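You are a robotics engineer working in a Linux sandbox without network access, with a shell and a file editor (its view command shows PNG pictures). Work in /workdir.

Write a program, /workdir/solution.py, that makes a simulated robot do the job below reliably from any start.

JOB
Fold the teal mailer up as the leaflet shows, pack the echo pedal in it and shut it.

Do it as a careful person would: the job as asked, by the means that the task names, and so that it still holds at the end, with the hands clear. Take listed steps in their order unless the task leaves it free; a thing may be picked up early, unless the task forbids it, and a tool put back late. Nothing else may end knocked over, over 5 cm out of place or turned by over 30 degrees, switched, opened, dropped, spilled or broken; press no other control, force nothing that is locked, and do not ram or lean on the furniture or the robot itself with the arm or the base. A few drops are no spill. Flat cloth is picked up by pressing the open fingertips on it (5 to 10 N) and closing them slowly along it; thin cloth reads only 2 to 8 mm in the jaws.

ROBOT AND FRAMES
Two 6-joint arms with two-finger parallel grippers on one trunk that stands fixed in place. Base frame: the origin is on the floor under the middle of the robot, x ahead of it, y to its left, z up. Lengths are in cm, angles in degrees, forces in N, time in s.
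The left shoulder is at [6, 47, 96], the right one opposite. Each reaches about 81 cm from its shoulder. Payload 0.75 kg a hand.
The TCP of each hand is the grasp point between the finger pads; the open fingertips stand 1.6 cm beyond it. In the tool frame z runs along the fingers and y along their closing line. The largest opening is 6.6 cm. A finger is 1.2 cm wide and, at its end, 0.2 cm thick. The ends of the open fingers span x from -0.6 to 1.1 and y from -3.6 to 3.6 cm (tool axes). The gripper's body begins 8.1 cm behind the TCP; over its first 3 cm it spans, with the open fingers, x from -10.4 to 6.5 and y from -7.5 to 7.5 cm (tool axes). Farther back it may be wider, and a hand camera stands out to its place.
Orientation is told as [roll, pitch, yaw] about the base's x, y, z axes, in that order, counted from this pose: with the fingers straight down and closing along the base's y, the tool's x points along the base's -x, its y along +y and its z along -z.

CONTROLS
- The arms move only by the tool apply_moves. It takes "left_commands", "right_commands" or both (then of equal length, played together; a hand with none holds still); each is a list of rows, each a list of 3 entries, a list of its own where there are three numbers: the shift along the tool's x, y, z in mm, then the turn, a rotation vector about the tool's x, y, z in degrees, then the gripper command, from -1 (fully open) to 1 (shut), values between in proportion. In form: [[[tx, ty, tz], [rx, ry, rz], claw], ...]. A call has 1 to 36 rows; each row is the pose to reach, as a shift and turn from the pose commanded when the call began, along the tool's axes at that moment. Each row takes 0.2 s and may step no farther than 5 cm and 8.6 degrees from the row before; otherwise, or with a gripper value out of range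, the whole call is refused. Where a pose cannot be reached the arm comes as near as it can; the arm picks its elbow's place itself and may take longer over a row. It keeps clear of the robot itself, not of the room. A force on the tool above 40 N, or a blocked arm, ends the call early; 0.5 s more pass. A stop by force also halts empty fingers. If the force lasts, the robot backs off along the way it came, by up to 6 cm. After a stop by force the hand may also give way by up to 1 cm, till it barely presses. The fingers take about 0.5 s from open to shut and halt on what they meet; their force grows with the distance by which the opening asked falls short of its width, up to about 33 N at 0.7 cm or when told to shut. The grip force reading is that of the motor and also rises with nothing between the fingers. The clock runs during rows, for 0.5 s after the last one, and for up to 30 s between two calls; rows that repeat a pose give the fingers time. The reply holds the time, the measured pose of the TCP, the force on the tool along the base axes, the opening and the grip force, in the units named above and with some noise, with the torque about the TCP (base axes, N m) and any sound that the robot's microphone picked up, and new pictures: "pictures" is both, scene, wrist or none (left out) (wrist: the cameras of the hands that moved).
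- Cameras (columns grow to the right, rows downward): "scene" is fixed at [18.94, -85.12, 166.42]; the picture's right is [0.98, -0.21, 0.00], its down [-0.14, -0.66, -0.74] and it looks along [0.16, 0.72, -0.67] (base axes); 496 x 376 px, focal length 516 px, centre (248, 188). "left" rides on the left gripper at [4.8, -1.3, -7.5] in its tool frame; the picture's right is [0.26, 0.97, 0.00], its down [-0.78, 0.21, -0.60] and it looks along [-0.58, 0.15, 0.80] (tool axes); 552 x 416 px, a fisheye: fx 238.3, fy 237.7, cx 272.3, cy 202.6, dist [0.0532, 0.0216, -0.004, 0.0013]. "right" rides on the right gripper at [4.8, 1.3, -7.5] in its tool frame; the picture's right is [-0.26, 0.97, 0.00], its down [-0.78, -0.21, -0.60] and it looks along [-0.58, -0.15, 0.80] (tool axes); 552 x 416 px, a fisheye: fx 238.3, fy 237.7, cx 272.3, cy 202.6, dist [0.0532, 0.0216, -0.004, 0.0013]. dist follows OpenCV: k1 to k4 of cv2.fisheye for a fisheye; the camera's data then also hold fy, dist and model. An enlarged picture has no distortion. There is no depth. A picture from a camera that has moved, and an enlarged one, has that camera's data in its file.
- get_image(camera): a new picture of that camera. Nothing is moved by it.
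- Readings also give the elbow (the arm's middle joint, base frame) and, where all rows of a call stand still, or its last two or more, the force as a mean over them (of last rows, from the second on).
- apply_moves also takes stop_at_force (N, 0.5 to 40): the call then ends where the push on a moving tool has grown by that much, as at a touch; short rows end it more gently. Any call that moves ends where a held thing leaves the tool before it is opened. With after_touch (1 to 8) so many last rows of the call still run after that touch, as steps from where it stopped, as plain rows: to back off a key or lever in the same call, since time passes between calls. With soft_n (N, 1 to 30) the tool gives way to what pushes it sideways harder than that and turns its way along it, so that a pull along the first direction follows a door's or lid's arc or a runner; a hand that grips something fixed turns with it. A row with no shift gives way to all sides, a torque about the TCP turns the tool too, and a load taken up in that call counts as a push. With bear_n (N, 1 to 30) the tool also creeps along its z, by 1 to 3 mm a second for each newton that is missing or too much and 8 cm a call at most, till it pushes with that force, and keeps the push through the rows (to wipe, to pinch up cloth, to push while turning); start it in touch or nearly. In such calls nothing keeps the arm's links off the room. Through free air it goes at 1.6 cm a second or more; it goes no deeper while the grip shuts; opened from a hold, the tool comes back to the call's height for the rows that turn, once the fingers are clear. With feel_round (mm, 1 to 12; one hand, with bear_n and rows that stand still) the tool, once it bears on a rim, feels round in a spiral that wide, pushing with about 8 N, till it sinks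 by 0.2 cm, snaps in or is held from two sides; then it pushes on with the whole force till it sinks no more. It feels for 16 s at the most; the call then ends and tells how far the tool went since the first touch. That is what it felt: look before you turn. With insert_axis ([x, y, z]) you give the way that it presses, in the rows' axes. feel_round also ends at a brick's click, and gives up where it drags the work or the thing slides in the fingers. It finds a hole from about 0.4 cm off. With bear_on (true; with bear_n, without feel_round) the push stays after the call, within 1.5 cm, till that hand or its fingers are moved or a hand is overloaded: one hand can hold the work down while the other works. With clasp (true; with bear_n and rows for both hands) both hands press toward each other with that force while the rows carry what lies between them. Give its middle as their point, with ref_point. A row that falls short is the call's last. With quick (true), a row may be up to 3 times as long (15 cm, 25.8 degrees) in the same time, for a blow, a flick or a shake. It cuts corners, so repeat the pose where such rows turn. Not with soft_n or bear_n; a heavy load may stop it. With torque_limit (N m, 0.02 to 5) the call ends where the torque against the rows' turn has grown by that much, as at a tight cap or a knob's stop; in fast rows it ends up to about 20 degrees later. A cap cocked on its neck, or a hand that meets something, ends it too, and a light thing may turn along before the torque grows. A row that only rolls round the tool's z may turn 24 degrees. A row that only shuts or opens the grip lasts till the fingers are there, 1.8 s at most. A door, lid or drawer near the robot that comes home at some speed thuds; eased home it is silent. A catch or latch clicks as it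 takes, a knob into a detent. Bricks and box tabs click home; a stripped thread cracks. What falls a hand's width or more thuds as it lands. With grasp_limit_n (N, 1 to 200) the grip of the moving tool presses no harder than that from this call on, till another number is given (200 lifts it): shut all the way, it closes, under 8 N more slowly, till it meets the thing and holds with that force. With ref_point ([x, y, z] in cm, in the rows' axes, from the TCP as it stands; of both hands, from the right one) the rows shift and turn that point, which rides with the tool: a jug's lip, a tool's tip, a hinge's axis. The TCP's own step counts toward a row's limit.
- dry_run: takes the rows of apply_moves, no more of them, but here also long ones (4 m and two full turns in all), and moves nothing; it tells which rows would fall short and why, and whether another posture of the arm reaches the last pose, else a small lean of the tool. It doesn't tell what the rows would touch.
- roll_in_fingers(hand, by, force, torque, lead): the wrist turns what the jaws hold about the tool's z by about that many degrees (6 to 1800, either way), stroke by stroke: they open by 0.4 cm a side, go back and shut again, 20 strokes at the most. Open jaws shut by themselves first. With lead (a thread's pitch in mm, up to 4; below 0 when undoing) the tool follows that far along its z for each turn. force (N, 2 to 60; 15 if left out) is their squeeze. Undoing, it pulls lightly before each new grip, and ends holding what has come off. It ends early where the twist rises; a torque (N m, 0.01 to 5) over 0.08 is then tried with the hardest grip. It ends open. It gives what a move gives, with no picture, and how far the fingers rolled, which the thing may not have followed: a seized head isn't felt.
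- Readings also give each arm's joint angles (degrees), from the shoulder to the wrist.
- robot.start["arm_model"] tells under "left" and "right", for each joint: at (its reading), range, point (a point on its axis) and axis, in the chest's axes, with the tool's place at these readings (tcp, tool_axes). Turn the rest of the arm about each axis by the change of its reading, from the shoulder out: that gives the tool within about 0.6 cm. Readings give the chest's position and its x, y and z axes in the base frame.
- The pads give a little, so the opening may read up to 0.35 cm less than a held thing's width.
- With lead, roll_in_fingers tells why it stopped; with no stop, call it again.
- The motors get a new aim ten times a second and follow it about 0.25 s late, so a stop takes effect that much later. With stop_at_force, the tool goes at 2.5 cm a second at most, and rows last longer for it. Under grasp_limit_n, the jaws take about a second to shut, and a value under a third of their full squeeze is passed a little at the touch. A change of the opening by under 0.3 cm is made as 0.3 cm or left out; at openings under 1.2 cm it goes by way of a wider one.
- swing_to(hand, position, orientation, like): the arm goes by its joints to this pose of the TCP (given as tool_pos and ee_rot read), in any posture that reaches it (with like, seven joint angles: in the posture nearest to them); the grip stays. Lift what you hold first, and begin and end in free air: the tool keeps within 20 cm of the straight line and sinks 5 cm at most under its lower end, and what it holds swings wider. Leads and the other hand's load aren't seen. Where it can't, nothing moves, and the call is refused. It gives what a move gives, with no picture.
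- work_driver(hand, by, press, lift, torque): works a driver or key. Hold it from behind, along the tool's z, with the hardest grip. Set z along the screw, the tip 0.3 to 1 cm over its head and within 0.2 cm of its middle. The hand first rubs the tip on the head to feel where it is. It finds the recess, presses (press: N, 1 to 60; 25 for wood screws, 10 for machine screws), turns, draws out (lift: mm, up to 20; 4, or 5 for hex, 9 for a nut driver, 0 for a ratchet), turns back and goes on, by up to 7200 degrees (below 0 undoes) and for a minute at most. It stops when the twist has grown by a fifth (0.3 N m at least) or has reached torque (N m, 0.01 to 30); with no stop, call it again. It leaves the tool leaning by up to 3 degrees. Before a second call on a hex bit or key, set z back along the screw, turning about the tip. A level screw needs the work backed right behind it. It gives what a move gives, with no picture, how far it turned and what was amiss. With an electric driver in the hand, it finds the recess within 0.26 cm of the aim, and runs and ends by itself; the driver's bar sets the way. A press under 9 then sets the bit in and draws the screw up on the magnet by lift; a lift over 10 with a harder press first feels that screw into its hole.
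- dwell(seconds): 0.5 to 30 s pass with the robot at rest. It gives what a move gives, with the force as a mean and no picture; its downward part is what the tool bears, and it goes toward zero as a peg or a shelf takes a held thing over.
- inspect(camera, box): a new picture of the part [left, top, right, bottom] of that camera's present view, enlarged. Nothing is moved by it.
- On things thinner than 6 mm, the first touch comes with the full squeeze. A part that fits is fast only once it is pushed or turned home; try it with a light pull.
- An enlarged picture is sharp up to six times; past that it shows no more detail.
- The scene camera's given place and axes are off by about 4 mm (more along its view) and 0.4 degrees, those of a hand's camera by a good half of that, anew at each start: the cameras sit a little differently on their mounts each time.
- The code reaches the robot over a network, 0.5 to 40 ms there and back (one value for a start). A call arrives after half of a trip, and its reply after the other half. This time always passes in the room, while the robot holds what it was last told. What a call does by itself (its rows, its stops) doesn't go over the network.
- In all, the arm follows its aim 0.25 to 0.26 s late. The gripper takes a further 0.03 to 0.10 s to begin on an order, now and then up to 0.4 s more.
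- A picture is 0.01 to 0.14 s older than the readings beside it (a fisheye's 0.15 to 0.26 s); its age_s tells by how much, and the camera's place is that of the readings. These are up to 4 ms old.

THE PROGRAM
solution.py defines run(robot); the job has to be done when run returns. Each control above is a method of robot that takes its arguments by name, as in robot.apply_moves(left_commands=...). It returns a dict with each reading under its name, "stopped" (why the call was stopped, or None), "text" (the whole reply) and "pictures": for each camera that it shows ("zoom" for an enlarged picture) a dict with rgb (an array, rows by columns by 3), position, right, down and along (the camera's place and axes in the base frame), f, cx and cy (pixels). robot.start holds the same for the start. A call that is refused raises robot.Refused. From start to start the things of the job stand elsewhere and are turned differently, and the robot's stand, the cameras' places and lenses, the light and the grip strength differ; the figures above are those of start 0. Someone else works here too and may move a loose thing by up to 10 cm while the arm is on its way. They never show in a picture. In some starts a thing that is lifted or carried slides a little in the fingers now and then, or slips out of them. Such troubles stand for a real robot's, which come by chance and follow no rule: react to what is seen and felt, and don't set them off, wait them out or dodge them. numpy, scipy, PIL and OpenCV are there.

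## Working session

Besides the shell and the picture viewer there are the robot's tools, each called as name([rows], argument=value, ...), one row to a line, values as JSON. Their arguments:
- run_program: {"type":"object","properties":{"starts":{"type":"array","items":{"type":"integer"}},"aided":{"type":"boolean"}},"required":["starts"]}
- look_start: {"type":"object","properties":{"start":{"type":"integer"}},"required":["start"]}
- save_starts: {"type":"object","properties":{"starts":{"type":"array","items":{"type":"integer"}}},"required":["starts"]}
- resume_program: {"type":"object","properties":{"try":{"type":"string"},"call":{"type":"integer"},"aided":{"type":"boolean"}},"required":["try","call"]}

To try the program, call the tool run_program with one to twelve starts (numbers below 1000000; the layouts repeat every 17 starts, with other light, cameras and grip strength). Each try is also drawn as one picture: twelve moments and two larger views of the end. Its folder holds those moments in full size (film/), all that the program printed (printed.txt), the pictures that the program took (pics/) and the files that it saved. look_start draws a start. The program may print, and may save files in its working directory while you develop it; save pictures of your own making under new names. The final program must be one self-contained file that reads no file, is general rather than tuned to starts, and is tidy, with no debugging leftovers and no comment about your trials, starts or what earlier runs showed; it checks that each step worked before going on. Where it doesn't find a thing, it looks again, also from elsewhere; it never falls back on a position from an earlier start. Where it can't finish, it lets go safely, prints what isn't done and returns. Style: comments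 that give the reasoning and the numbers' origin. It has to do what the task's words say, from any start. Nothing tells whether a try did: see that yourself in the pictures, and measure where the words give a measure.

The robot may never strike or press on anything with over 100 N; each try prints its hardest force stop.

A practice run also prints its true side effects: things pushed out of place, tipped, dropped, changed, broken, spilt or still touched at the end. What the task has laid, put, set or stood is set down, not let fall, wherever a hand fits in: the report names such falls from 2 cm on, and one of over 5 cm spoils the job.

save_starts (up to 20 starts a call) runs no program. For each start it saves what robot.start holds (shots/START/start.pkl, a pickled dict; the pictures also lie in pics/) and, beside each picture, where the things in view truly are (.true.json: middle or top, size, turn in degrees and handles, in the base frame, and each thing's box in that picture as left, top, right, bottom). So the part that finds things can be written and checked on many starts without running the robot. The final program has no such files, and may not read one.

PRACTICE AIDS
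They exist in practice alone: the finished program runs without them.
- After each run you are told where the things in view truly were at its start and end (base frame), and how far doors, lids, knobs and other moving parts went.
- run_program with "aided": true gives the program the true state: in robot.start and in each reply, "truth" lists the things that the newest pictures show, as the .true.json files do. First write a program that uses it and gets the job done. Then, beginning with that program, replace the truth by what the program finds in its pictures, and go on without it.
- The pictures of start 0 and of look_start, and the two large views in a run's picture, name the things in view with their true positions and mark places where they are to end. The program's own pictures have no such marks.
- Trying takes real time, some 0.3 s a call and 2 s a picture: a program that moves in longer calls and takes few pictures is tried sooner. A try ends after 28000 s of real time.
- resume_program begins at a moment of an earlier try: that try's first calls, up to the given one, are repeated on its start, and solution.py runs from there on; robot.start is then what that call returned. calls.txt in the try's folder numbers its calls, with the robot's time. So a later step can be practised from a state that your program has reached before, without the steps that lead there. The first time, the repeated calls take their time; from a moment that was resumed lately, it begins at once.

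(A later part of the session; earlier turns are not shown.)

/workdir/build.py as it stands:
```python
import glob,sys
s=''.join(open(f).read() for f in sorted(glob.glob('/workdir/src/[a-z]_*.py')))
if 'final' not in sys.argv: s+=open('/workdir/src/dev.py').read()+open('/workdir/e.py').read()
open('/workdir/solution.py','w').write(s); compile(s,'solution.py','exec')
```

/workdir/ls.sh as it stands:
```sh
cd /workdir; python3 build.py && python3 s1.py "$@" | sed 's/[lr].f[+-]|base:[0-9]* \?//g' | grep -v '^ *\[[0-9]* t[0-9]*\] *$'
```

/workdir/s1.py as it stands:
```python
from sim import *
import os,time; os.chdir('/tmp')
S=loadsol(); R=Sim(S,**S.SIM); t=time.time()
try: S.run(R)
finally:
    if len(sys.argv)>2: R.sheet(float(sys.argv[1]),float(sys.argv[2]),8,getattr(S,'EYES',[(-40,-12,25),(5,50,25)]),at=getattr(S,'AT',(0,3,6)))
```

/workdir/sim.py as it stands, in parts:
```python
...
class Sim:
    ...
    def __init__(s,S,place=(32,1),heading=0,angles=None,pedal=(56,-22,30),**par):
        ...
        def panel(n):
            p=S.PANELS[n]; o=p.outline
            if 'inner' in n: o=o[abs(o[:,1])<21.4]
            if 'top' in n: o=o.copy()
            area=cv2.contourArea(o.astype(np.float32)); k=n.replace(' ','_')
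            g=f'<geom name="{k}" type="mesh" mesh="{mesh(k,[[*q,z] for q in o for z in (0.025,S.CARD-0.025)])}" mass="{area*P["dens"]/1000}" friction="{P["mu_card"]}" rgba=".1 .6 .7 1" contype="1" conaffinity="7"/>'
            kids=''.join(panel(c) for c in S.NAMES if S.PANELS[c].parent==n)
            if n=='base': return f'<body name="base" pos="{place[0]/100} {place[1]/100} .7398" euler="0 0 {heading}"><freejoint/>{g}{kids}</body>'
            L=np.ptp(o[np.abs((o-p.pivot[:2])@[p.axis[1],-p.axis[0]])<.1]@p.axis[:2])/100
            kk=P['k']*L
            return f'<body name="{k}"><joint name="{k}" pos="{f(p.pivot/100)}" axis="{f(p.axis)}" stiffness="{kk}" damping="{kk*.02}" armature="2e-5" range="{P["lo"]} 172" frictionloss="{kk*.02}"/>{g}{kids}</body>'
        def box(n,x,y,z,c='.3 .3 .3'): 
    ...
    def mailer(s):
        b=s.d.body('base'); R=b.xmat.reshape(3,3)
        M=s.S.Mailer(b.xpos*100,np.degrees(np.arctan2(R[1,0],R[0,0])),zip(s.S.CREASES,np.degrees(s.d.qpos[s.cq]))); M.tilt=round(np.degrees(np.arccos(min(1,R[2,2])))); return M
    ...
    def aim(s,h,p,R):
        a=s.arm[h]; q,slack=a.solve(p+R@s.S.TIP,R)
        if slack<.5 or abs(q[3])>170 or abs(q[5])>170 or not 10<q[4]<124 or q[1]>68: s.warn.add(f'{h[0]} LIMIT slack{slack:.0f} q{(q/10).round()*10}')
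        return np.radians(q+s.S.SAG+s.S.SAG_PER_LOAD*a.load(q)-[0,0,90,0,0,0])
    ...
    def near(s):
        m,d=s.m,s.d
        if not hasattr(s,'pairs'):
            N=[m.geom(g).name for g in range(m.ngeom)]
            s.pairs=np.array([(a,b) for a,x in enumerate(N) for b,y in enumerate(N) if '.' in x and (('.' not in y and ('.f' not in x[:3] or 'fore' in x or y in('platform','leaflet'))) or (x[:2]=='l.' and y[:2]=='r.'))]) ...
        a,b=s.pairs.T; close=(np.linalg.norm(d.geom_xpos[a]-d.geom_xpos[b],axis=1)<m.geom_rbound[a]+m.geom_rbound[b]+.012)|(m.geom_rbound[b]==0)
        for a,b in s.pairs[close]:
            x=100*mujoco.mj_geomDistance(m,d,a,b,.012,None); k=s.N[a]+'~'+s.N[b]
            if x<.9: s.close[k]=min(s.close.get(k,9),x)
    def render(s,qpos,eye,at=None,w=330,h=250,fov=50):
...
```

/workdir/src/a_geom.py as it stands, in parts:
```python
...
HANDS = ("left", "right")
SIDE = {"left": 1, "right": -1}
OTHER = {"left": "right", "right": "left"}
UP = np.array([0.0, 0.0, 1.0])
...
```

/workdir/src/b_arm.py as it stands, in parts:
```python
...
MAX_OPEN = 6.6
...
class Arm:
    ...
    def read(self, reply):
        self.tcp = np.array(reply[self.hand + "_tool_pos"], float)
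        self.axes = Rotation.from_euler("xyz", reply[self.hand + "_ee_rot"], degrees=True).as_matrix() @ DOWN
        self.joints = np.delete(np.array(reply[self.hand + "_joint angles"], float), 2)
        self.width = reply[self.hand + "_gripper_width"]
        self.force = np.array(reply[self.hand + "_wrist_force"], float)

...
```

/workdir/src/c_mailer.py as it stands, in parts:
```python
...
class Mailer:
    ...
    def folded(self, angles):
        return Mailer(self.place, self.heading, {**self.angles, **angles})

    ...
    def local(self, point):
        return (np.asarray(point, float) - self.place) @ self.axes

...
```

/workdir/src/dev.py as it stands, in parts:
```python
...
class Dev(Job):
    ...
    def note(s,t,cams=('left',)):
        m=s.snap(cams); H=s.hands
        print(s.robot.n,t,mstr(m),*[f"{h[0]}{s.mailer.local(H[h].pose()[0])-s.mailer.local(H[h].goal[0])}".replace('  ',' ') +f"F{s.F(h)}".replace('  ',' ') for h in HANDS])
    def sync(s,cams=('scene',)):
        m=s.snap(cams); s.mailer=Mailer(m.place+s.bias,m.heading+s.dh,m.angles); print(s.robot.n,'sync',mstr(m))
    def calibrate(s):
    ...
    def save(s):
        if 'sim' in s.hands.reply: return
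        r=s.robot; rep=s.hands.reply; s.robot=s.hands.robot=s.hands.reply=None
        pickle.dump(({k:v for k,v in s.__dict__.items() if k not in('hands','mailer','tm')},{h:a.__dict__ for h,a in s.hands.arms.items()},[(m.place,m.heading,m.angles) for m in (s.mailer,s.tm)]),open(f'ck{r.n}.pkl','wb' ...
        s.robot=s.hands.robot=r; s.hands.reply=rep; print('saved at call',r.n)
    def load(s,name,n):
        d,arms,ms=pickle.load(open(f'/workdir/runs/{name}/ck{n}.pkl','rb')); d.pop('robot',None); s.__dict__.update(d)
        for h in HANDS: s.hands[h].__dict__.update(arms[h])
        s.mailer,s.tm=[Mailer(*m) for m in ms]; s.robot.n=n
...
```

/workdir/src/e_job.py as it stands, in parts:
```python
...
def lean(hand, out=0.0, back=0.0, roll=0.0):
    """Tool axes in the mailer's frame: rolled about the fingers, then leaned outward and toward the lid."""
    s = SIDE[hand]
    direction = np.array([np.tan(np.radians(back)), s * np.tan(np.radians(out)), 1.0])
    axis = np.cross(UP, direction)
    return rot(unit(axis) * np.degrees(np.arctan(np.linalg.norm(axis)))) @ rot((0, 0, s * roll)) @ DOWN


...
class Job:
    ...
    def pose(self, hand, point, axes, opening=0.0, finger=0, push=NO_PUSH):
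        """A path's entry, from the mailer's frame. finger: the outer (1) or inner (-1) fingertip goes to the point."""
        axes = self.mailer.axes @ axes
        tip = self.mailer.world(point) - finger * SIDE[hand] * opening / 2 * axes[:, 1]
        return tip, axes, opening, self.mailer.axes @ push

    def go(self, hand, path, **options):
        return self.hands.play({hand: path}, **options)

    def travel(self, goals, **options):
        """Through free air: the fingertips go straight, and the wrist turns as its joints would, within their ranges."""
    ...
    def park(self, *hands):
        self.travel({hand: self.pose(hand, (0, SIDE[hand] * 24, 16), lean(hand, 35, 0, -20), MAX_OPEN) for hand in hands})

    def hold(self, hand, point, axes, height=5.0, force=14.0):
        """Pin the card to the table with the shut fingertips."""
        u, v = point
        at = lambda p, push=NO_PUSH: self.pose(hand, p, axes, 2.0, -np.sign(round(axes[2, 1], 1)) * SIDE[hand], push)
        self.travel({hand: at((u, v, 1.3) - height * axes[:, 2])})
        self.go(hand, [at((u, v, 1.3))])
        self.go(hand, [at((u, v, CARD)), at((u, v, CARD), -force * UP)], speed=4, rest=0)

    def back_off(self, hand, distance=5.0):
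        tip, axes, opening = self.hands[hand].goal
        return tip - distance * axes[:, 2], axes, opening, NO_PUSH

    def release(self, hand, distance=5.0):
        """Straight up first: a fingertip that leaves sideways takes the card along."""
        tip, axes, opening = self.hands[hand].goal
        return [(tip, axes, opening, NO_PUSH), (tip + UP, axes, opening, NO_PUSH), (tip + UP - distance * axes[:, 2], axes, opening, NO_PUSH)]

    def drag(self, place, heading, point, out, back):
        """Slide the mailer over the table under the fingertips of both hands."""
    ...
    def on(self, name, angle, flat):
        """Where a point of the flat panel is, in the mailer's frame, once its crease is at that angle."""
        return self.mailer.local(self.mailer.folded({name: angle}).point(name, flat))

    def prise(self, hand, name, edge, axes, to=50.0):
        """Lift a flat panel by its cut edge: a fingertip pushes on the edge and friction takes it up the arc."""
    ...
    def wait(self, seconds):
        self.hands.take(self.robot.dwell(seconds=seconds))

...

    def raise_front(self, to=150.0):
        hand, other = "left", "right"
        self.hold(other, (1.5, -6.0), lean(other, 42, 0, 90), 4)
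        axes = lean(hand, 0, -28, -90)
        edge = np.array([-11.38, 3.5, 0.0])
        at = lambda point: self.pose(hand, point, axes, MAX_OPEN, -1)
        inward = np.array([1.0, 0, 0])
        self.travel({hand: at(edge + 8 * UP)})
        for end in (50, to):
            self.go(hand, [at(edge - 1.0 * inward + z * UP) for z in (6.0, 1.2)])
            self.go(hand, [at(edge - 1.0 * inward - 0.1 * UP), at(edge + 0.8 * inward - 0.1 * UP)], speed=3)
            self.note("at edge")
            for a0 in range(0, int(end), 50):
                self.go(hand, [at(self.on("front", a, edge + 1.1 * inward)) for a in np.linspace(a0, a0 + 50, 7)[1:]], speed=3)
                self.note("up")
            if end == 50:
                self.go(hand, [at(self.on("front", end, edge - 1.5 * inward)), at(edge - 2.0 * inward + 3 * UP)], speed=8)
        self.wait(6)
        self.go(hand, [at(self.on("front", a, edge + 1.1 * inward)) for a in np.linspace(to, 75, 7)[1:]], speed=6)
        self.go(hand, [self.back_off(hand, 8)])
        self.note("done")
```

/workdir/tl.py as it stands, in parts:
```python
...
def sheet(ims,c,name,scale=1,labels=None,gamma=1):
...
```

```bash
cd /workdir && python3 - <<'E'
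s=open('src/e_job.py').read()
a=s.index('    def raise_front(')
s=s[:a]+'''    def raise_front(self, to=158.0):
        hand, other = "left", "right"
        self.hold(other, (1.5, -8.0), lean(other, 45, -10, 90), 4)
        axes = lean(hand, 0, -28, 90)
        edge, inward = np.array([-11.38, -5.5, 0.0]), np.array([1.0, 0, 0])
        at = lambda point: self.pose(hand, point, axes, MAX_OPEN, 1)
        self.travel({hand: at(edge + 8 * UP)})
        for end in (50, to):
            self.go(hand, [at(edge - 1.0 * inward + z * UP) for z in (4.0, 1.2)])
            self.go(hand, [at(edge - 1.0 * inward - 0.1 * UP), at(edge + 0.8 * inward - 0.1 * UP)], speed=3)
            self.go(hand, [at(self.on("front", a, edge + 1.1 * inward)) for a in np.linspace(0, end, int(end / 8))[1:]], speed=3.5)
            self.note("up")
            if end == 50:
                self.go(hand, [at(self.on("front", end, edge - 1.5 * inward)), at(edge - 2.0 * inward + 3 * UP)], speed=8)
        self.wait(6)
        self.go(hand, [at(self.on("front", a, edge + 1.1 * inward)) for a in np.linspace(to, 75, 7)[1:]], speed=6)
        self.go(hand, [self.back_off(hand, 8)])
        self.go(other, self.release(other, 8))
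        self.note("done")

    def fold_ear(self, hand, wall, to=162.0):
        name, s, toward = f"{hand} {wall} ear", SIDE[hand], 1 if wall == "back" else -1

        def at(a):
            if wall == "back":
                axes, point = lean(hand, 56, -np.interp(a, (60, 150), (0, 28))), (8.4, s * 13.6, -0.5)
            else:
                axes, point = lean(hand, 15, -10, 90), (-8.6, s * 13.5, -1.1)
            return self.pose(hand, self.on(name, a, point), axes)
        first = at(-15)
        self.travel({hand: (first[0] - 7 * first[1][:, 2], *first[1:])})
        self.go(hand, [first], speed=8)
        self.go(hand, [at(a) for a in np.linspace(0, to, 12)], speed=5)
        self.wait(4)
        self.note(name)
        self.go(hand, [at(a) for a in np.linspace(to, 70, 6)[1:]], speed=6)
        self.go(hand, [self.back_off(hand, 9)])

    def fold_ears(self, hand):
        other = OTHER[hand]
        self.hold(other, (0.0, SIDE[other] * 13.5), lean(other, 30), 6)
        for wall in ("back", "front"):
            self.fold_ear(hand, wall)
            self.park(hand)
        self.go(other, self.release(other, 8))
'''
open('src/e_job.py','w').write(s)
s=open('sim.py').read()
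s=s.replace("not 10<q[4]<124","not 18<q[4]<124").replace("q{(q/10).round()*10}","q{(q[3:]/10).round()*10}")
s=s.replace("            if x<.9: s.close","            if x<.9 and x!=0: s.close")
s=s.replace("stiffness=\"{kk}\" damping=\"{kk*.02}\" armature=\"2e-5\" range=\"{P[\"lo\"]} 172\" frictionloss=\"{kk*.02}\"","stiffness=\"{kk}\" damping=\"{kk*.02}\" armature=\"2e-5\" range=\"{P[\"lo\"]} 172\" frictionloss=\"{kk*.04}\" solimpfriction=\".999 .9999 .001\"")
open('sim.py','w').write(s)
E
cat > e.py <<'E'
SIM=dict(place=(31.4,.65),heading=-3,angles={'back':83,'left back ear':4})
def steps(J):
    if 'sim' in J.hands.reply: J.calibrate(); J.park(*HANDS)
    else: J.load('021_start10',49)
    J.drag((43,1),0,(0,13),30,0); J.sync(); J.save()
    J.park(*HANDS)
    J.raise_front(); J.park(*HANDS); J.sync(); J.save()
    for h in HANDS:
        J.fold_ears(h); J.park(*HANDS); J.sync(); J.save()
E
sh ls.sh | cut -c1-220 | tail -n +4
```

```text
8 sync [42.68 0.97 h-0.3] back81 lid-1 l.be4
   [11 t24]  r.rail~right_wing=0.7
   [12 t26] r.rail~right_wing=0.7
   [13 t30] l LIMIT slack6 q[-30.  60. 170.]
   [14 t32] l LIMIT slack7 q[-30.  60. 180.] l LIMIT slack6 q[-30.  60. 170.]
   [15 t34] l.f+|table:5 l.f+|front:3 l LIMIT slack7 q[-30.  60. 180.] l LIMIT slack6 q[-30.  60. 180.]
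   [16 t37] l.f+|front:9 l LIMIT slack5 q[-30.  60. 170.] l LIMIT slack6 q[-30.  60. 180.] l LIMIT slack6 q[-30.  60. 170.]
16 up [42.84 0.98 h0.1] front16 back81 lid-1 l.be4 l[-0.2 -0.02 0.17]F[0 0 0] r[ 0.14 -0.  0.33]F[ 0 0 20]
   [17 t39] l LIMIT slack7 q[-30.  60. 180.] l LIMIT slack6 q[-30.  60. 170.]
   [18 t40] l LIMIT slack7 q[-30.  60. 180.] l LIMIT slack6 q[-30.  60. 180.]
   [19 t42] l.f+|table:14 l LIMIT slack7 q[-30.  60. 180.] l LIMIT slack6 q[-30.  60. 180.]
   [20 t47] l.f+|front:4 right_front_ear|right_outer:1 left_front_ear|left_outer:1 base|left_front_ear:6 base|right_front_ear:6 l.cam|r.cam:9 l.cam~r.cam=-0.0 l LIMIT slack5 q[-30.  60. 170.] l LIMIT slack6 q[-30.  60. 1
20 up [43.11 0.81 h-0.2] front139 back79 lid-3 l.fe-4 l.be4 r.fe-4 l[-0.35 -0.59 1.23]F[-2 1 6] r[ 0.41 -0.25 0.32]F[ 2 -1 23]
   [21 t47] base|left_front_ear:6 base|right_front_ear:6 l.f+|front:3 left_front_ear|left_outer:1 right_front_ear|right_outer:1 l.cam|r.cam:2 l.cam~r.cam=-0.0
   [22 t49] base|left_front_ear:6 base|right_front_ear:6 l.f+|front:3 left_front_ear|left_outer:1 right_front_ear|right_outer:1 l.cam|r.cam:2 l.cam~r.cam=-0.0
   [24 t54] r.rail~right_wing=0.7
24 done [43.07 0.82 h-0.1] front83 back79 lid-3 l.be4 l[ 0.06 -0.05 0.11]F[0 0 0] r[ 0.05 0.07 -0.05]F[0 0 0]
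25 sync [43.07 0.82 h-0.1] front83 back79 lid-3 l.be4
   [28 t63] r.f-|right_outer:14
   [29 t64] r.f-|right_outer:14
   [30 t66] r.f-|right_outer:14
   [31 t72] r.f-|right_outer:14 l.f-|left_back_ear:1 l.f+|left_back_ear:1
   [32 t73] l.f+|left_back_ear:0 l.f-|left_back_ear:0 r.f-|right_outer:14
32 left back ear [43.05 0.81 h-0.1] front82 back75 lid-2 l.be157 r.W1 l[-0.03 0.12 -0.09]F[0 1 0] r[-0.07 -0.1  0. ]F[ 0 0 14]
   [33 t75] l.f+|left_back_ear:0 l.f-|left_back_ear:0 r.f-|right_outer:14
   [34 t77] r.f-|right_outer:14
   [35 t79] r.f-|right_outer:14
   [36 t83] r.f-|right_outer:14
   [37 t85] r.f-|right_outer:14
   [38 t91] r.f-|right_outer:14 l.f-|left_front_ear:0 l.f+|left_front_ear:1
   [39 t91] l.f+|left_front_ear:1 r.f-|right_outer:14
39 left front ear [43.10 0.79 h-0.2] front78 back80 lid-2 l.fe154 l.be94 l[0.11 0.17 0.04]F[0 1 1] r[-0.07 -0.1  0. ]F[ 0 0 14]
   [40 t94] l.f+|left_front_ear:1 r.f-|right_outer:14
   [41 t96] r.f-|right_outer:14
   [42 t100] r.f-|right_outer:14
   [43 t102] r.f-|right_outer:14
44 sync [43.09 0.79 h-0.2] front81 back81 lid-2 l.fe93 l.be94
   [47 t109] l.f+|left_outer:14
   [48 t111] l.f+|left_outer:14
   [49 t113] l.f+|left_outer:14 r.rail|pedal:12 r.rail~pedal=-0.0
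   [50 t118] l.f+|left_outer:14 r.rail|pedal:7 r.f+|right_back_ear:1 r.f-|right_back_ear:1 r.rail~pedal=-0.0
   [51 t119] r.f+|right_back_ear:0 r.f-|right_back_ear:0 l.f+|left_outer:14
51 right back ear [43.08 0.80 h-0.2] front81 back76 lid-1 l.fe92 l.be94 r.be157 l[-0.07 0.1  0. ]F[ 0 0 14] r[-0.01 -0.12 -0.09]F[ 0 -1 0]
   [52 t122] r.f+|right_back_ear:0 r.f-|right_back_ear:0 l.f+|left_outer:14
   [53 t123] l.f+|left_outer:14
   [54 t125] l.f+|left_outer:14
   [55 t129] l.f+|left_outer:14
   [56 t131] l.f+|left_outer:14
   [57 t137] l.f+|left_outer:14 r.f+|right_front_ear:0 r.f-|right_front_ear:1
   [58 t137] r.f-|right_front_ear:1 l.f+|left_outer:14
58 right front ear [43.12 0.82 h-0.1] front79 back80 lid-1 l.fe92 l.be94 r.fe155 r.be94 l[-0.07 0.1  0. ]F[ 0 0 14] r[ 0.15 -0.12 0.05]F[ 0 -1 1]
   [59 t140] r.f-|right_front_ear:1 l.f+|left_outer:14
   [60 t142] l.f+|left_outer:14
   [61 t146] l.f+|left_outer:14
   [62 t148] l.f+|left_outer:14
63 sync [43.12 0.82 h-0.1] front81 back81 lid-1 l.fe92 l.be94 r.fe93 r.be94
```

```bash
cd /workdir && python3 - <<'E'
import json,glob
for k in range(17):
    T={}
    for f in glob.glob(f'shots/{k}/pics/*.true.json'):
        for t in json.load(open(f))['things']: T[t['name']]=t
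    m=T.get('teal mailer',{}); p=T.get('echo pedal',{})
    print(k,m.get('centre',[0,0])[:2],m.get('yaw',-90)+90,'pedal',p.get('centre',[0,0])[:2],p.get('yaw'),p.get('size'),[n for n in T if 'mailer' not in n and 'pedal' not in n])
E
```

```text
0 [32.8, 9.0] 14.0 pedal [58.2, -22.6] 115.0 [4.4, 9.4, 4.3] []
1 [38.4, 11.0] 5.0 pedal [57.8, -24.1] -3.0 [4.4, 9.4, 4.3] []
2 [25.9, 6.5] 3.0 pedal [53.1, -23.7] -111.0 [4.4, 9.4, 4.3] []
3 [35.9, 0.0] -27.0 pedal [59.6, -21.4] -81.0 [4.4, 9.4, 4.3] []
4 [30.9, 4.0] 21.0 pedal [60.3, -23.7] 88.0 [4.4, 9.4, 4.3] []
5 [34.3, 7.0] -26.0 pedal [57.5, -24.1] -72.0 [4.4, 9.4, 4.3] []
6 [30.5, 0.3] 34.0 pedal [55.9, -22.1] -94.0 [4.4, 9.4, 4.3] []
7 [31.0, -0.5] 5.0 pedal [52.3, -21.7] -93.0 [4.4, 9.4, 4.3] []
8 [31.5, -6.5] 29.0 pedal [52.9, -24.3] 166.0 [4.4, 9.4, 4.3] []
9 [33.0, 4.2] 23.0 pedal [57.5, -24.2] 22.0 [4.4, 9.4, 4.3] []
10 [31.6, -4.0] 19.0 pedal [60.5, -25.0] 32.0 [4.4, 9.4, 4.3] []
11 [29.7, -6.5] 36.0 pedal [54.3, -24.2] -100.0 [4.4, 9.4, 4.3] []
12 [34.1, -3.5] 11.0 pedal [60.2, -23.4] 91.0 [4.4, 9.4, 4.3] []
13 [29.5, -0.3] 16.0 pedal [52.4, -23.7] 79.0 [4.4, 9.4, 4.3] []
14 [30.4, -1.0] -27.0 pedal [55.8, -24.8] -17.0 [4.4, 9.4, 4.3] []
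15 [35.8, 6.9] -20.0 pedal [59.2, -23.2] 109.0 [4.4, 9.4, 4.3] []
16 [37.0, 1.3] -30.0 pedal [64.0, -16.9] -179.0 [4.4, 9.4, 4.3] []
```

```bash
cd /workdir && python3 - <<'E'
s=open('src/e_job.py').read()
s=s.replace("axes = lean(hand, 0, -28, 90)\n        edge, inward = np.array([-11.38, -5.5, 0.0]), np.array([1.0, 0, 0])\n        at = lambda point: self.pose(hand, point, axes, MAX_OPEN, 1)","axes = lean(hand, 0, -28, -90)\n        edge, inward = np.array([-11.38, -3.5, 0.0]), np.array([1.0, 0, 0])\n        at = lambda point: self.pose(hand, point, axes, MAX_OPEN, -1)")
s+='''
    def roll_side(self, hand):
        other, s, u = OTHER[hand], SIDE[hand], -1.0
        self.hold(other, (-1.0, -s * 4.0), lean(other, 20, -15), 8)

        def chain(a, flat):
            angles = {hand + " outer": a, hand + " top": 0.42 * a, hand + " inner": 0.35 * a}
            return self.mailer.local(self.mailer.folded(angles).point(hand + " inner", flat))
        self.travel({hand: self.pose(hand, (u, s * 22.5, 8), lean(hand, 28), MAX_OPEN, 1)})
        self.prise(hand, hand + " inner", (u, s * 21.33), lean(hand, 28))
        at = lambda point, out, opening=MAX_OPEN, finger=1, back=0: self.pose(hand, point, lean(hand, out, back), opening, finger)
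        self.go(hand, [at((u, s * 23, 2), 50), at((u, s * 22.5, 0.3), 50)], speed=8)
        self.go(hand, [at(chain(a, (u, s * 19.5, 0.3 if a == 0 else 0)), 50) for a in np.linspace(0, 70, 8)], speed=5)
        self.note("lifted")
        self.go(hand, [at((u, s * 19, 9), 50), at((u, s * 24, 7), 55), at((u, s * 24, 1.5), 60)], speed=12)
        self.note("rest")
        # (outer fingertip's v and height, lean, opening)
        steps = [(19, 1.5, 60, 6.2), (15, 3.0, 60, 6.0), (12, 4.0, 60, 5.8), (10.3, 4.3, 60, 5.5), (10.1, 4.3, 45, 5.3), (10.1, 4.3, 30, 5.0)]
        self.go(hand, [at((u, s * v, z), out, w) for v, z, out, w in steps], speed=5)
        self.note("over")
        self.go(other, self.release(other, 10))
        self.park(other)
        steps = [(10.1, 4.3, 15, 4.7, -8), (10.1, 4.2, 3, 4.5, -17), (10.1, 3.0, 2, 3.9, -17), (10.1, 2.3, 1, 2.8, -17)]
        self.go(hand, [at((u, s * v, z), out, w, 1, back) for v, z, out, w, back in steps], speed=4)
        self.note("down")
        self.go(hand, [at((u, s * 9.95, 1.9), 0, w, 1, -17) for w in (1.8, 1.0, 0.5, 0.5)], speed=4)
        self.wait(2)
        self.note("pinched")
        self.go(hand, [at((u, s * 9.5, 1.9), 0, 3.0, 0, -17)])
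        self.go(hand, [self.back_off(hand, 9)])
        self.note("done")
'''
open('src/e_job.py','w').write(s)
E
cat > e.py <<'E'
SIM=dict(place=(41,8),heading=0,angles={'back':83,'front':85,**{f'{h} {w} ear':94 for h in HANDS for w in ('front','back')}})
AT=(0,10,6); EYES=[(-45,5,12),(-15,40,35)]
def steps(J):
    if 'sim' in J.hands.reply: J.calibrate(); J.park(*HANDS)
    for h in HANDS:
        J.roll_side(h); J.park(*HANDS); J.sync(); J.save()
E
sh ls.sh 22 46| cut -c1-250 | sed 's/ l.fe9[0-9] l.be9[0-9]//; s/ r.fe9[0-9] r.be9[0-9]//'
```

```text
   [6 t11] r.cam~front=0.8
   [7 t13] r.cam~front=0.8
   [8 t15] r.cam~front=0.8
   [9 t17] l.f+|table:20 r.cam~front=0.8
9 at edge [41.03 7.96 h0.3] front85 back81 lid-2 l[0.29 0.99 0.19]F[-5 12 16] r[-0.04 0.  0.11]F[ 0 -1 22]
   [10 t20] l.f+|table:16 l.f+|left_inner:6 r.cam~front=0.8
10 up [41.05 7.86 h0.3] front85 back79 lid-4 l.O22 l.W4 l.I3 l[ 0.01 0.04 -0.04]F[0 0 0] r[-0.01 -0.01 0.11]F[ 0 -1 21]
   [11 t22] r.cam~front=0.8
11 off [41.05 7.84 h0.3] front85 back80 lid-2 l.O14 l.W-1 l[ 0.03 -0.05 0.09]F[0 0 0] r[-0.01 0.  0.11]F[ 0 -1 23]
   [12 t24] r.cam~front=0.8
   [13 t30] l.f+|left_inner:1 r.cam~front=0.8
13 lifted [41.03 7.79 h0.5] front85 back79 lid-4 l.O52 l.W41 l.I37 l[0.05 0.08 0.03]F[0 0 0] r[-0.05 0.03 0.11]F[ 0 0 21]
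   [14 t33] l.f+|left_inner:1 r.cam~front=0.8
14 rest [41.03 7.78 h0.6] front85 back79 lid-4 l.O23 l.W18 l.I17 l[ 0.  -0.  0.12]F[0 0 0] r[-0.06 0.04 0.11]F[ 0 0 19]
   [15 t38] l.f-|left_inner:1 l.f+|left_outer:1 r.cam~front=0.8
15 over [41.01 7.75 h0.7] front85 back79 lid-3 l.O82 l.W47 l.I44 l[ 0.01 0.13 -0.11]F[0 0 0] r[-0.07 0.05 0.11]F[ 0 -1 21]
   [16 t41] l.f+|left_outer:1 l.f-|left_inner:1 r.cam~front=0.8
   [17 t43] l.f+|left_outer:0 l.f-|left_inner:1
   [18 t46] l.f+|left_outer:1 l.f-|left_inner:1 left_back_ear|left_inner:2 left_front_ear|left_inner:1
18 down [40.97 7.86 h0.7] front86 back83 lid-2 l.O87 l.W77 l.I77 l.fe89 l.be88 l[ 0.01 -0.14 0.15]F[ 0 -1 1] r[ 0.05 0.07 -0.04]F[0 0 0]
   [19 t48] left_front_ear|left_inner:4 left_back_ear|left_outer:1 left_back_ear|left_inner:5 l.f+|left_outer:14 l.f-|left_inner:14 left_front_ear|left_outer:0 left_back_ear|left_top:1 click left
   [20 t48] left_front_ear|left_outer:0 left_front_ear|left_inner:3 left_back_ear|left_outer:1 left_back_ear|left_inner:5 l.f+|left_outer:14 l.f-|left_inner:14
20 pinched [40.91 7.84 h-0.3] front86 back83 l.O89 l.W86 l.I95 l.fe89 l.be89 l[ 0.12 -0.27 0.23]F[0 0 0] r[ 0.05 0.07 -0.04]F[0 0 0]
   [21 t49] left_front_ear|left_inner:2 left_back_ear|left_outer:1 left_back_ear|left_inner:5 l.f+|left_outer:12 l.f-|left_inner:12
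   [22 t51] left_front_ear|left_inner:1
22 done [40.91 7.87 h-0.3] front86 back83 l.O89 l.W86 l.I92 l.fe89 l.be89 l[ 0.09 -0.05 -0.08]F[0 0 0] r[ 0.05 0.07 -0.04]F[0 0 0]
   [23 t53] left_front_ear|left_inner:1
23 sync [40.91 7.87 h-0.3] front86 back83 l.O89 l.W86 l.I92 l.fe89 l.be89
   [24 t56] left_front_ear|left_inner:1
   [25 t58] left_front_ear|left_inner:0 l LIMIT slack20 q[10. 20. 30.] l LIMIT slack19 q[10. 20. 30.]
   [26 t59] left_front_ear|left_inner:0 l.cam~front=0.8 l LIMIT slack20 q[10. 20. 30.]
   [27 t61] left_front_ear|left_inner:0 l.cam~front=0.8
   [28 t63] left_front_ear|left_inner:0 l.cam~front=0.8
   [29 t65] left_front_ear|left_inner:0 r.f-|table:15 r.f-|right_inner:7 l.cam~front=0.8
29 at edge [40.93 7.90 h-0.2] front86 back83 l.O89 l.W86 l.I92 l.fe89 l.be89 l[-0.07 0.1  0.12]F[ 0 1 17] r[ 0.3 -0.73 0.19]F[-1 -6 0]
   [30 t68] left_front_ear|left_inner:0 r.f-|right_inner:16 l.cam~front=0.8
30 up [41.06 8.26 h0.6] front85 back83 l.O89 l.W86 l.I92 l.fe89 l.be89 r.W2 r.I3 l[0.07 0.23 0.12]F[ 0 1 16] r[-0.24 -0.38 -0.37]F[0 0 0]
   [31 t70] left_front_ear|left_inner:0 l.cam~front=0.8
31 off [41.06 8.26 h0.6] front85 back83 l.O89 l.W87 l.I92 l.fe89 l.be89 r.W2 r.I3 l[0.05 0.21 0.12]F[ 0 0 15] r[-0.04 0.02 -0.13]F[0 0 0]
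   [32 t72] left_front_ear|left_inner:0 l.cam~front=0.8
   [33 t78] left_front_ear|left_inner:1 left_back_ear|left_top:0 r.f-|right_inner:1 l.cam~front=0.8
33 lifted [40.86 8.37 h-0.1] front85 back83 l.O89 l.W87 l.I91 l.fe89 l.be89 r.O19 r.W17 r.I15 l[-0.02 0.11 0.11]F[-1 2 24] r[-0.03 -0.06 -0.08]F[0 0 0]
   [34 t81] left_front_ear|left_inner:1 l.cam~front=0.8
34 rest [40.85 8.40 h-0.1] front85 back83 lid-2 l.O89 l.W87 l.I91 l.fe89 l.be89 r.O19 r.W17 r.I15 l[-0.01 0.07 0.11]F[ 0 1 23] r[0.  0.01 0.1 ]F[0 0 0]
   [35 t86] left_front_ear|left_inner:1 left_back_ear|left_inner:1 r.f-|right_inner:14 r.f-|right_top:13 right_back_ear|right_inner:2 right_front_ear|right_inner:4 l.cam~front=0.7 l.dummy~lid=0.0 l.dummy~left_wing=0.4 l.dummy~flap=0.5
35 over [40.22 8.64 h-9.7] front87 back88 lid2 l.O89 l.W87 l.I91 l.fe89 l.be89 r.O80 r.W99 r.I5 r.fe105 r.be101 l[0.06 0.14 0.1 ]F[-1 2 21] r[-1.33 1.32 1.46]F[-8 -1 13]
   [36 t89] left_front_ear|left_inner:1 right_front_ear|right_inner:3 left_back_ear|left_inner:1 right_back_ear|right_inner:2 r.f-|right_inner:13 l.cam~front=0.9 l.dummy~lid=0.0 l.dummy~flap=0.5 l.dummy~left_wing=0.4 l LIMIT slack20 q[10. 20. 30.]
   [37 t91] left_front_ear|left_inner:1 r.f-|right_inner:1
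   [38 t94] left_front_ear|left_inner:1 r.f-|right_inner:1 r.cam~right_inner=-0.0
38 down [40.64 12.24 h-3.8] front86 back83 l.O89 l.W87 l.I91 l.fe89 l.be89 r.O39 r.W61 r.I18 l[ 0.17 -0.04 0.13]F[0 0 0] r[-0.02 -0.01 -0.14]F[0 0 0]
   [39 t96] left_front_ear|left_inner:1 r.cam|right_inner:16 r.f+|right_inner:18 r.f+|right_outer:32 r.f-|right_top:27 r.f-|right_inner:2 r.f-|right_outer:5 r.cam~right_inner=-0.0
   [40 t96] left_front_ear|left_inner:1 r.f+|right_outer:33 r.f-|right_outer:6 r.f-|right_top:27 r.cam|right_inner:10 r.f+|right_inner:6 r.cam~right_inner=-0.0
40 pinched [40.31 12.02 h-1.4] front86 back83 lid-3 l.O89 l.W87 l.I91 l.fe89 l.be89 r.O46 r.W54 r.I5 l[ 0.17 -0.04 0.13]F[0 0 0] r[0.14 0.84 1.18]F[-1 1 13]
   [41 t97] left_front_ear|left_inner:1 r.f+|right_outer:33 r.f-|right_outer:6 r.f-|right_top:24 r.cam|right_inner:6 r.f+|right_inner:4 r.cam~right_inner=-0.0
   [42 t99] left_front_ear|left_inner:1 r.f+|right_outer:0 r.cam~right_inner=0.0
42 done [40.17 11.97 h-1.0] front86 back83 l.O89 l.W88 l.I91 l.fe89 l.be89 r.O38 r.W58 r.I15 l[ 0.17 -0.04 0.13]F[0 0 0] r[0.08 0.09 0.09]F[0 0 0]
   [43 t102] left_front_ear|left_inner:1
43 sync [40.17 11.97 h-1.0] front86 back83 l.O89 l.W88 l.I91 l.fe89 l.be89 r.O38 r.W58 r.I15
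```

```bash
cd /workdir && cat > e.py <<'E'
SIM=dict(place=(31.4,.65),heading=-3,angles={'back':83,'left back ear':4})
def steps(J):
    if 'sim' in J.hands.reply: J.calibrate(); J.park(*HANDS)
    else: J.load('021_start10',49)
    J.drag((41.5,8),0,(0,13),30,0); J.sync(); J.save()
    J.park(*HANDS)
    J.raise_front(); J.park(*HANDS); J.sync(); J.save()
    for h in HANDS:
        J.fold_ears(h); J.park(*HANDS); J.sync(); J.save()
    for h in HANDS[:1]:
        J.roll_side(h); J.park(*HANDS); J.sync(); J.save()
E
sed -i 's/self.note(name)/self.note(name, (hand,))/' src/e_job.py; python3 build.py
```

```text
(no output)
```

resume_program(try="021_start10", call=40, aided=true)

```text
start 10: the program ran to its end; ended at 84 s after 4 calls; force stops 1, the hardest at 40 N; side effects: pedal box front is still touched; pedal box right front ear is still touched; pedal box left dust is still touched; pedal box left back ear is still touched; pedal box right side is still touched; pedal box right roll is still touched; picture: runs/022_start10/film.png
truly, at the start (base frame, cm): teal mailer middle [31.6, -4.0, 74.1], turned -71.0 degrees; echo pedal middle [60.5, -25.0, 76.1], turned 32.0 degrees; teal mailer inside top [32.0, -3.9, 74.3], turned -71.0 degrees; teal mailer left back ear middle [35.7, 10.2, 74.1], turned to 0.0 degrees (shut 90.0, open 0.0); teal mailer left outer wall middle [27.5, 7.9, 74.1], turned to -0.0 degrees (shut 90.0, open 0.0); teal mailer left wall top middle [26.5, 10.8, 74.1], turned to 0.0 degrees (shut 90.0, open 0.0); teal mailer left inner wall middle [25.5, 13.7, 74.1], turned to 0.0 degrees (shut 90.0, open 0.0); teal mailer left lid wing middle [44.4, 11.8, 74.1], turned to 0.0 degrees (shut 90.0, open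 0.0); teal mailer back wall middle [39.8, -1.2, 74.1], turned to -0.0 degrees (shut 90.0, open 0.0); teal mailer lid middle [47.8, 1.6, 74.1], turned to -0.0 degrees (shut 90.0, open 0.0); teal mailer left front ear middle [19.6, 4.7, 74.1], turned to -0.0 degrees (shut 90.0, open 0.0); teal mailer right inner wall middle [37.7, -21.7, 74.1], turned to 0.0 degrees (shut 90.0, open 0.0); teal mailer right wall top middle [36.7, -18.8, 74.1], turned to 0.0 degrees (shut 90.0, open 0.0); teal mailer front wall middle [23.4, -6.8, 74.1], turned to 0.0 degrees (shut 90.0, open 0.0); teal mailer right outer wall middle [35.7, -15.9, 74.1], turned to -0.0 degrees (shut 90.0, open 0.0); teal mailer right front ear middle [27.5, -18.2, 74.1], turned to -0.0 degrees (shut 90.0, open 0.0)
truly, at the end (base frame, cm): teal mailer middle [24.7, 10.1, 75.6], turned -130.0 degrees; echo pedal middle [60.5, -25.0, 76.1], turned 32.0 degrees; teal mailer inside top [25.0, 9.9, 75.8], turned -130.0 degrees; teal mailer left back ear middle [36.9, 15.7, 76.8], turned to -27.7 degrees (shut 90.0, open 0.0); teal mailer left wall top middle [34.7, 22.2, 74.5], turned to 1.0 degrees (shut 90.0, open 0.0); teal mailer left outer wall middle [32.7, 19.8, 74.5], turned to 7.2 degrees (shut 90.0, open 0.0); teal mailer left inner wall middle [36.6, 24.5, 74.6], turned to 0.0 degrees (shut 90.0, open 0.0); teal mailer left lid wing middle [33.7, 18.1, 84.6], turned to -11.5 degrees (shut 90.0, open 0.0); teal mailer back wall middle [28.5, 7.3, 77.8], turned to 118.5 degrees (shut 90.0, open 0.0); teal mailer left front ear middle [25.8, 24.9, 74.6], turned to 1.4 degrees (shut 90.0, open 0.0); teal mailer lid middle [26.6, 10.1, 85.6], turned to -4.4 degrees (shut 90.0, open 0.0); teal mailer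 front wall middle [18.1, 15.7, 76.0], turned to -2.9 degrees (shut 90.0, open 0.0); teal mailer tuck flap middle [25.0, 12.6, 93.1], turned to -0.0 degrees (shut 90.0, open 0.0); teal mailer right back ear middle [20.9, -2.0, 79.1], turned to -1.1 degrees (shut 90.0, open 0.0); teal mailer right outer wall middle [16.7, 0.5, 76.8], turned to -6.3 degrees (shut 90.0, open 0.0); teal mailer right lid wing middle [19.9, 1.9, 87.0], turned to -1.3 degrees (shut 90.0, open 0.0)
truly, parts that move: teal mailer left back ear turns from 90 (shut) to 0 (open) degrees: 0 at the start, -36.1 to 44.4 on the way, -27.7 at the end; teal mailer left outer wall turns from 90 (shut) to 0 (open) degrees: -0 at the start, -0 to 7.2 on the way, 7.2 at the end; teal mailer left wall top turns from 90 (shut) to 0 (open) degrees: 0 at the start, 0 to 1.1 on the way, 1 at the end; teal mailer left inner wall turns from 90 (shut) to 0 (open) degrees: 0 at the start, 0 to 0 on the way, 0 at the end; teal mailer left lid wing turns from 90 (shut) to 0 (open) degrees: 0 at the start, -14.3 to 0.1 on the way, -11.5 at the end; teal mailer back wall turns from 90 (shut) to 0 (open) degrees: -0 at the start, -0 to 141.9 on the way, 118.5 at the end; teal mailer lid turns from 90 (shut) to 0 (open) degrees: -0 at the start, -6.2 to 0.3 on the way, -4.4 at the end; teal mailer left front ear turns from 90 (shut) to 0 (open) degrees: -0 at the start, -0 to 4.4 on the way, 1.4 at the end
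  STOP 50 stopped in row 6 (left hand): the held thing left the tool; the commanded pose is now the measured one
  >> 50 left hand out of reach, approached as far as the arm can: row 5 (row 5: joint 4 at its end (1 is at the shoulder); short by 0.3 cm and 3.0 degrees)
  STOP 53 stopped in row 19 (left hand): the force on the tool passed its limit at 40 N (the readings are from after the
GIVEUP stops
```

resume_program(try="021_start10", call=49, aided=true)

```text
start 10: the program ran to its end; ended at 308 s after 101 calls; force stops 1, the hardest at 44 N; side effects: none; picture: runs/023_start10/film.png
truly, at the start (base frame, cm): teal mailer middle [31.6, -4.0, 74.1], turned -71.0 degrees; echo pedal middle [60.5, -25.0, 76.1], turned 32.0 degrees; teal mailer inside top [32.0, -3.9, 74.3], turned -71.0 degrees; teal mailer left back ear middle [35.7, 10.2, 74.1], turned to 0.0 degrees (shut 90.0, open 0.0); teal mailer left outer wall middle [27.5, 7.9, 74.1], turned to -0.0 degrees (shut 90.0, open 0.0); teal mailer left wall top middle [26.5, 10.8, 74.1], turned to 0.0 degrees (shut 90.0, open 0.0); teal mailer left inner wall middle [25.5, 13.7, 74.1], turned to 0.0 degrees (shut 90.0, open 0.0); teal mailer left lid wing middle [44.4, 11.8, 74.1], turned to 0.0 degrees (shut 90.0, open 0.0); teal mailer back wall middle [39.8, -1.2, 74.1], turned to -0.0 degrees (shut 90.0, open 0.0); teal mailer lid middle [47.8, 1.6, 74.1], turned to -0.0 degrees (shut 90.0, open 0.0); teal mailer left front ear middle [19.6, 4.7, 74.1], turned to -0.0 degrees (shut 90.0, open 0.0); teal mailer right inner wall middle [37.7, -21.7, 74.1], turned to 0.0 degrees (shut 90.0, open 0.0); teal mailer right wall top middle [36.7, -18.8, 74.1], turned to 0.0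 degrees (shut 90.0, open 0.0); teal mailer front wall middle [23.4, -6.8, 74.1], turned to 0.0 degrees (shut 90.0, open 0.0); teal mailer right outer wall middle [35.7, -15.9, 74.1], turned to -0.0 degrees (shut 90.0, open 0.0); teal mailer right front ear middle [27.5, -18.2, 74.1], turned to -0.0 degrees (shut 90.0, open 0.0)
truly, at the end (base frame, cm): teal mailer middle [39.0, 9.0, 74.1], turned -102.0 degrees; echo pedal middle [60.5, -25.0, 76.1], turned 32.0 degrees; teal mailer inside top [39.4, 8.9, 74.3], turned -102.0 degrees; teal mailer right lid wing middle [43.9, -3.0, 85.4], turned to -0.2 degrees (shut 90.0, open 0.0); teal mailer left lid wing middle [48.5, 17.9, 85.5], turned to 0.1 degrees (shut 90.0, open 0.0); teal mailer left inner wall middle [43.0, 27.3, 74.2], turned to 0.1 degrees (shut 90.0, open 0.0); teal mailer right inner wall middle [35.0, -9.3, 74.2], turned to 0.1 degrees (shut 90.0, open 0.0); teal mailer left wall top middle [42.4, 24.3, 74.2], turned to 0.4 degrees (shut 90.0, open 0.0); teal mailer right wall top middle [35.7, -6.3, 74.2], turned to 0.0 degrees (shut 90.0, open 0.0); teal mailer right back ear middle [42.1, -4.0, 76.8], turned to 10.7 degrees (shut 90.0, open 0.0); teal mailer right outer wall middle [36.3, -3.3, 74.2], turned to 0.0 degrees (shut 90.0, open 0.0); teal mailer left outer wall middle [41.7, 21.3, 74.2], turned to 0.2 degrees (shut 90.0, open 0.0); teal mailer left back ear middle [44.6, 17.5, 77.1], turned to 90.0 degrees (shut 90.0, open 0.0); teal mailer left front ear middle [33.3, 22.7, 74.2], turned to 1.2 degrees (shut 90.0, open 0.0); teal mailer right front ear middle [28.1, -1.0, 74.2], turned to 0.6 degrees (shut 90.0, open 0.0); teal mailer tuck flap middle [47.2, 7.2, 93.4], turned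 to -0.0 degrees (shut 90.0, open 0.0)
truly, parts that move: teal mailer left back ear turns from 90 (shut) to 0 (open) degrees: 0 at the start, -22.5 to 156 on the way, 90 at the end; teal mailer left outer wall turns from 90 (shut) to 0 (open) degrees: -0 at the start, -0 to 4.2 on the way, 0.2 at the end; teal mailer left wall top turns from 90 (shut) to 0 (open) degrees: 0 at the start, 0 to 0.5 on the way, 0.4 at the end; teal mailer left inner wall turns from 90 (shut) to 0 (open) degrees: 0 at the start, 0 to 0.2 on the way, 0.1 at the end; teal mailer left lid wing turns from 90 (shut) to 0 (open) degrees: 0 at the start, 0 to 0.1 on the way, 0.1 at the end; teal mailer back wall turns from 90 (shut) to 0 (open) degrees: -0 at the start, -0 to 143.4 on the way, 82.6 at the end; teal mailer lid turns from 90 (shut) to 0 (open) degrees: -0 at the start, -0.2 to 6.4 on the way, 0.2 at the end; teal mailer left front ear turns from 90 (shut) to 0 (open) degrees: -0 at the start, -0.2 to 4 on the way, 1.2 at the end
55 sync [40.30 7.14 h-1.5] front3? back78 l.fe1 l.be3 r.fe1 r.be-4
saved at call 55
64 up [40.88 7.24 h-3.8] back77 l.fe1 l.be3 r.fe1 r.be-4 l[-0.05 -0.02 -0.14]F[ 2 -7 -1] r[0.18 0.  0.4 ]F[ 2 2 13]
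69 up [40.91 7.23 h-4.0] front1 back77 l.fe1? l.be3 r.fe1 r.be-4 l[-0.  0.03 0.1 ]F[-1 0 0] r[ 0.19 -0.01 0.4 ]F[ 1 2 14]
74 done [40.91 7.23 h-4.1] front1 back77 l.fe1 l.be3? r.be-4 l[-0.05 0.1 -0.21]F[ 1 -1 -2] r[ 0.06 -0.06 -0.14]F[ 1 2 -2]
76 sync [40.90 7.22 h-4.0] front1? back77? l.fe1 l.be3 r.be-4
saved at call 76
84 left back ear [40.92 7.24 h-4.0] front1? back71 l.fe1? l.be155 r.be-4 l[ 0.03 0.19 -0.02]F[ 3 -1 -1] r[-0.09 -0.22 0.05]F[-2 -2 15]
  STOP 89 stopped in row 6 (left hand): the force on the tool passed its limit at 44 N (the readings are from after the 
92 left front ear [41.09 7.19 h-4.1] back71 l.be90 r.be-4 l[0.21 0.12 0.76]F[1 0 1] r[-0.  0.07 0.07]F[0 0 1]
98 sync [41.08 7.18 h-4.1] back71? l.be90 r.be-4
saved at call 98
106 right back ear [41.34 9.02 h-2.6 TILT4] back92 lid6 l.O4 l.fe4 l.be90 r.be24 r.wg9 l[-0.06 1.06 0.05]F[3 5 8] r[ 2.74 -1.05 2.35]F[ 5 -11  5]
114 right front ear [39.06 9.14 h-12.4] back83 lid6? l.fe1 l.be90 r.be11 r.wg9? l[-0.22 0.79 0.08]F[1 2 7] r[0.17 0.37 1.06]F[1 1 0]
120 sync [39.07 9.07 h-12.3] back83? l.fe1 l.be90 r.be11
saved at call 120
127 at edge [39.03 9.04 h-12.3] back83 l.fe1 l.be90 r.be11 l[-0.11 0.27 0.69]F[-3 1 0] r[ 0.1 -0.02 0.29]F[2 6 7]
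129 up [39.03 9.04 h-12.3] back83 l.fe1 l.be90 r.be11 l[-0.09 0.41 0.53]F[ 0 -1 -1] r[ 0.1 -0.03 0.29]F[0 5 7]
131 off [39.04 9.04 h-12.3] back83 l.fe1 l.be90 r.be11 l[-0.34 0.31 0.53]F[-1 -1 0] r[ 0.1 -0.02 0.29]F[1 4 8]
134 lifted [39.03 9.03 h-12.3] back83 l.fe1? l.be90 r.be11 l[-0.06 0.34 0.53]F[-5 0 0] r[ 0.1 -0.02 0.29]F[2 3 7]
136 rest [39.04 9.04 h-12.3] back83 l.fe1 l.be90 r.be11 l[-0.2  0.33 0.55]F[-3 -3 0] r[ 0.09 -0.03 0.29]F[1 3 6]
138 over [39.03 9.04 h-12.3] back83 l.fe1 l.be90 r.be11 l[0.06 0.38 0.67]F[-1 0 -2] r[ 0.09 -0.04 0.29]F[0 2 6]
142 down [39.03 9.03 h-12.3] back83 l.fe1 l.be90 r.be11? l[-0.02 0.16 0.68]F[ 4 -3 -1] r[0.12 0.21 0.96]F[ 0 0 -1]
145 pinched [39.02 9.03 h-12.3] back83 l.fe1 l.be90 r.be11 l[-0.05 0.05 0.75]F[ 0 -1 0] r[0.12 0.21 0.97]F[ 1 0 -1]
148 done [39.03 9.03 h-12.3] back83 l.fe1 l.be90 r.be11? l[-0.11 0.23 0.49]F[ 1 -2 -1] r[0.12 0.21 0.98]F[ 0 0 -1]
150 sync [39.02 9.02 h-12.3] back83? l.fe1 l.be90 r.be11
saved at call 150
```

```bash
cd /workdir && python3 - <<'E'
from tl import *
fs=sorted(glob.glob('runs/023_start10/pics/*.png')); print([f.split('/')[-1] for f in fs][:8]); ff=sorted(glob.glob('runs/023_start10/film/*.png'));print([f.split('/')[-1] for f in ff])
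log=pickle.load(open('runs/023_start10/log.pkl','rb'))
for i,(n,a,r) in enumerate(log[:22]):
    if n=='apply_moves': print(49+i,round(r['t']),r['left_tool_pos'],r['left_wrist_force'],r['left_ee_rot'],'|',r['right_tool_pos'],r['right_wrist_force'])
sheet(fs[:3]+ff[1:4],3,'m1.png',.8)
E
```

```text
['066_scene.png', '074_scene.png', '086_left.png', '092_left.png', '098_left.png', '101_scene.png', '111_left.png', '121_left.png']
['00_72s.png', '01_86s.png', '02_97s.png', '03_112s.png', '04_138s.png', '05_146s.png', '06_176s.png', '07_199s.png', '08_230s.png', '09_256s.png', '10_289s.png', '11_308s.png']
50 90 [32.72, 14.62, 84.63] [1.9, 0.0, -0.4] [-31.1, 3.4, 5.7] | [31.45, -13.14, 84.72] [0.5, -1.2, -1.5]
51 92 [32.99, 14.57, 77.19] [1.8, 0.2, -0.1] [-31.0, 3.1, 6.3] | [31.62, -13.01, 77.33] [1.6, -0.4, -0.9]
52 93 [33.03, 14.58, 76.08] [2.0, -1.6, 1.5] [-31.1, 2.6, 6.0] | [31.61, -13.08, 76.2] [-2.0, -2.3, 3.7]
53 98 [42.39, 22.33, 76.08] [-4.9, 0.1, 1.4] [-31.0, 2.5, 6.4] | [42.28, -6.04, 76.22] [-3.5, -2.8, 1.6]
54 99 [41.8, 24.87, 82.19] [-3.9, 0.0, -1.6] [-31.4, 3.1, 5.7] | [41.96, -8.99, 82.12] [-1.3, -0.8, -2.3]
56 101 [41.33, 31.83, 91.91] [-0.7, -0.3, -0.9] [-35.9, -9.3, -12.3] | [40.25, -17.65, 92.01] [2.9, 1.3, -1.1]
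57 105 [41.35, 31.84, 91.93] [0.8, 0.1, -1.1] [-35.9, -9.3, -12.3] | [42.76, -5.27, 79.68] [-1.7, -1.5, -1.4]
58 107 [41.35, 31.84, 91.94] [-0.3, -0.2, -0.5] [-35.9, -9.3, -12.3] | [43.13, -2.52, 76.81] [-2.8, -2.7, 0.6]
59 108 [41.36, 31.84, 91.95] [0.5, 0.6, -1.1] [-35.9, -9.3, -12.3] | [43.42, -2.25, 76.33] [-1.5, 0.0, 15.3]
60 112 [31.07, 4.39, 84.68] [1.3, -4.1, -0.2] [25.8, -2.1, -85.4] | [43.42, -2.24, 76.34] [-1.1, 0.0, 13.7]
61 114 [30.12, 4.58, 77.9] [1.5, -2.3, -0.7] [26.1, -1.7, -85.1] | [43.42, -2.24, 76.34] [-1.4, -1.2, 13.9]
62 116 [31.29, 3.82, 76.92] [-6.6, 1.6, 1.6] [25.8, -2.1, -85.8] | [43.44, -2.24, 76.33] [0.7, 0.3, 15.0]
63 118 [33.7, 4.22, 80.0] [2.3, -6.7, -1.0] [26.0, -2.1, -85.3] | [43.55, -2.32, 76.34] [1.9, 1.7, 13.2]
65 120 [29.37, 4.28, 79.72] [1.5, -3.7, -1.4] [26.0, -1.9, -85.3] | [43.55, -2.33, 76.34] [1.4, 1.3, 13.7]
66 122 [30.16, 4.5, 77.95] [-0.1, 0.9, -0.6] [25.9, -1.6, -85.3] | [43.55, -2.33, 76.34] [1.2, 1.8, 13.8]
67 124 [31.62, 3.99, 76.93] [-1.1, -3.3, 0.3] [25.8, -2.3, -85.4] | [43.55, -2.33, 76.34] [1.8, 0.6, 13.9]
68 129 [40.67, 4.09, 78.76] [-0.7, 0.5, -0.4] [26.0, -2.2, -85.4] | [43.56, -2.33, 76.34] [0.7, 1.6, 13.5]
```

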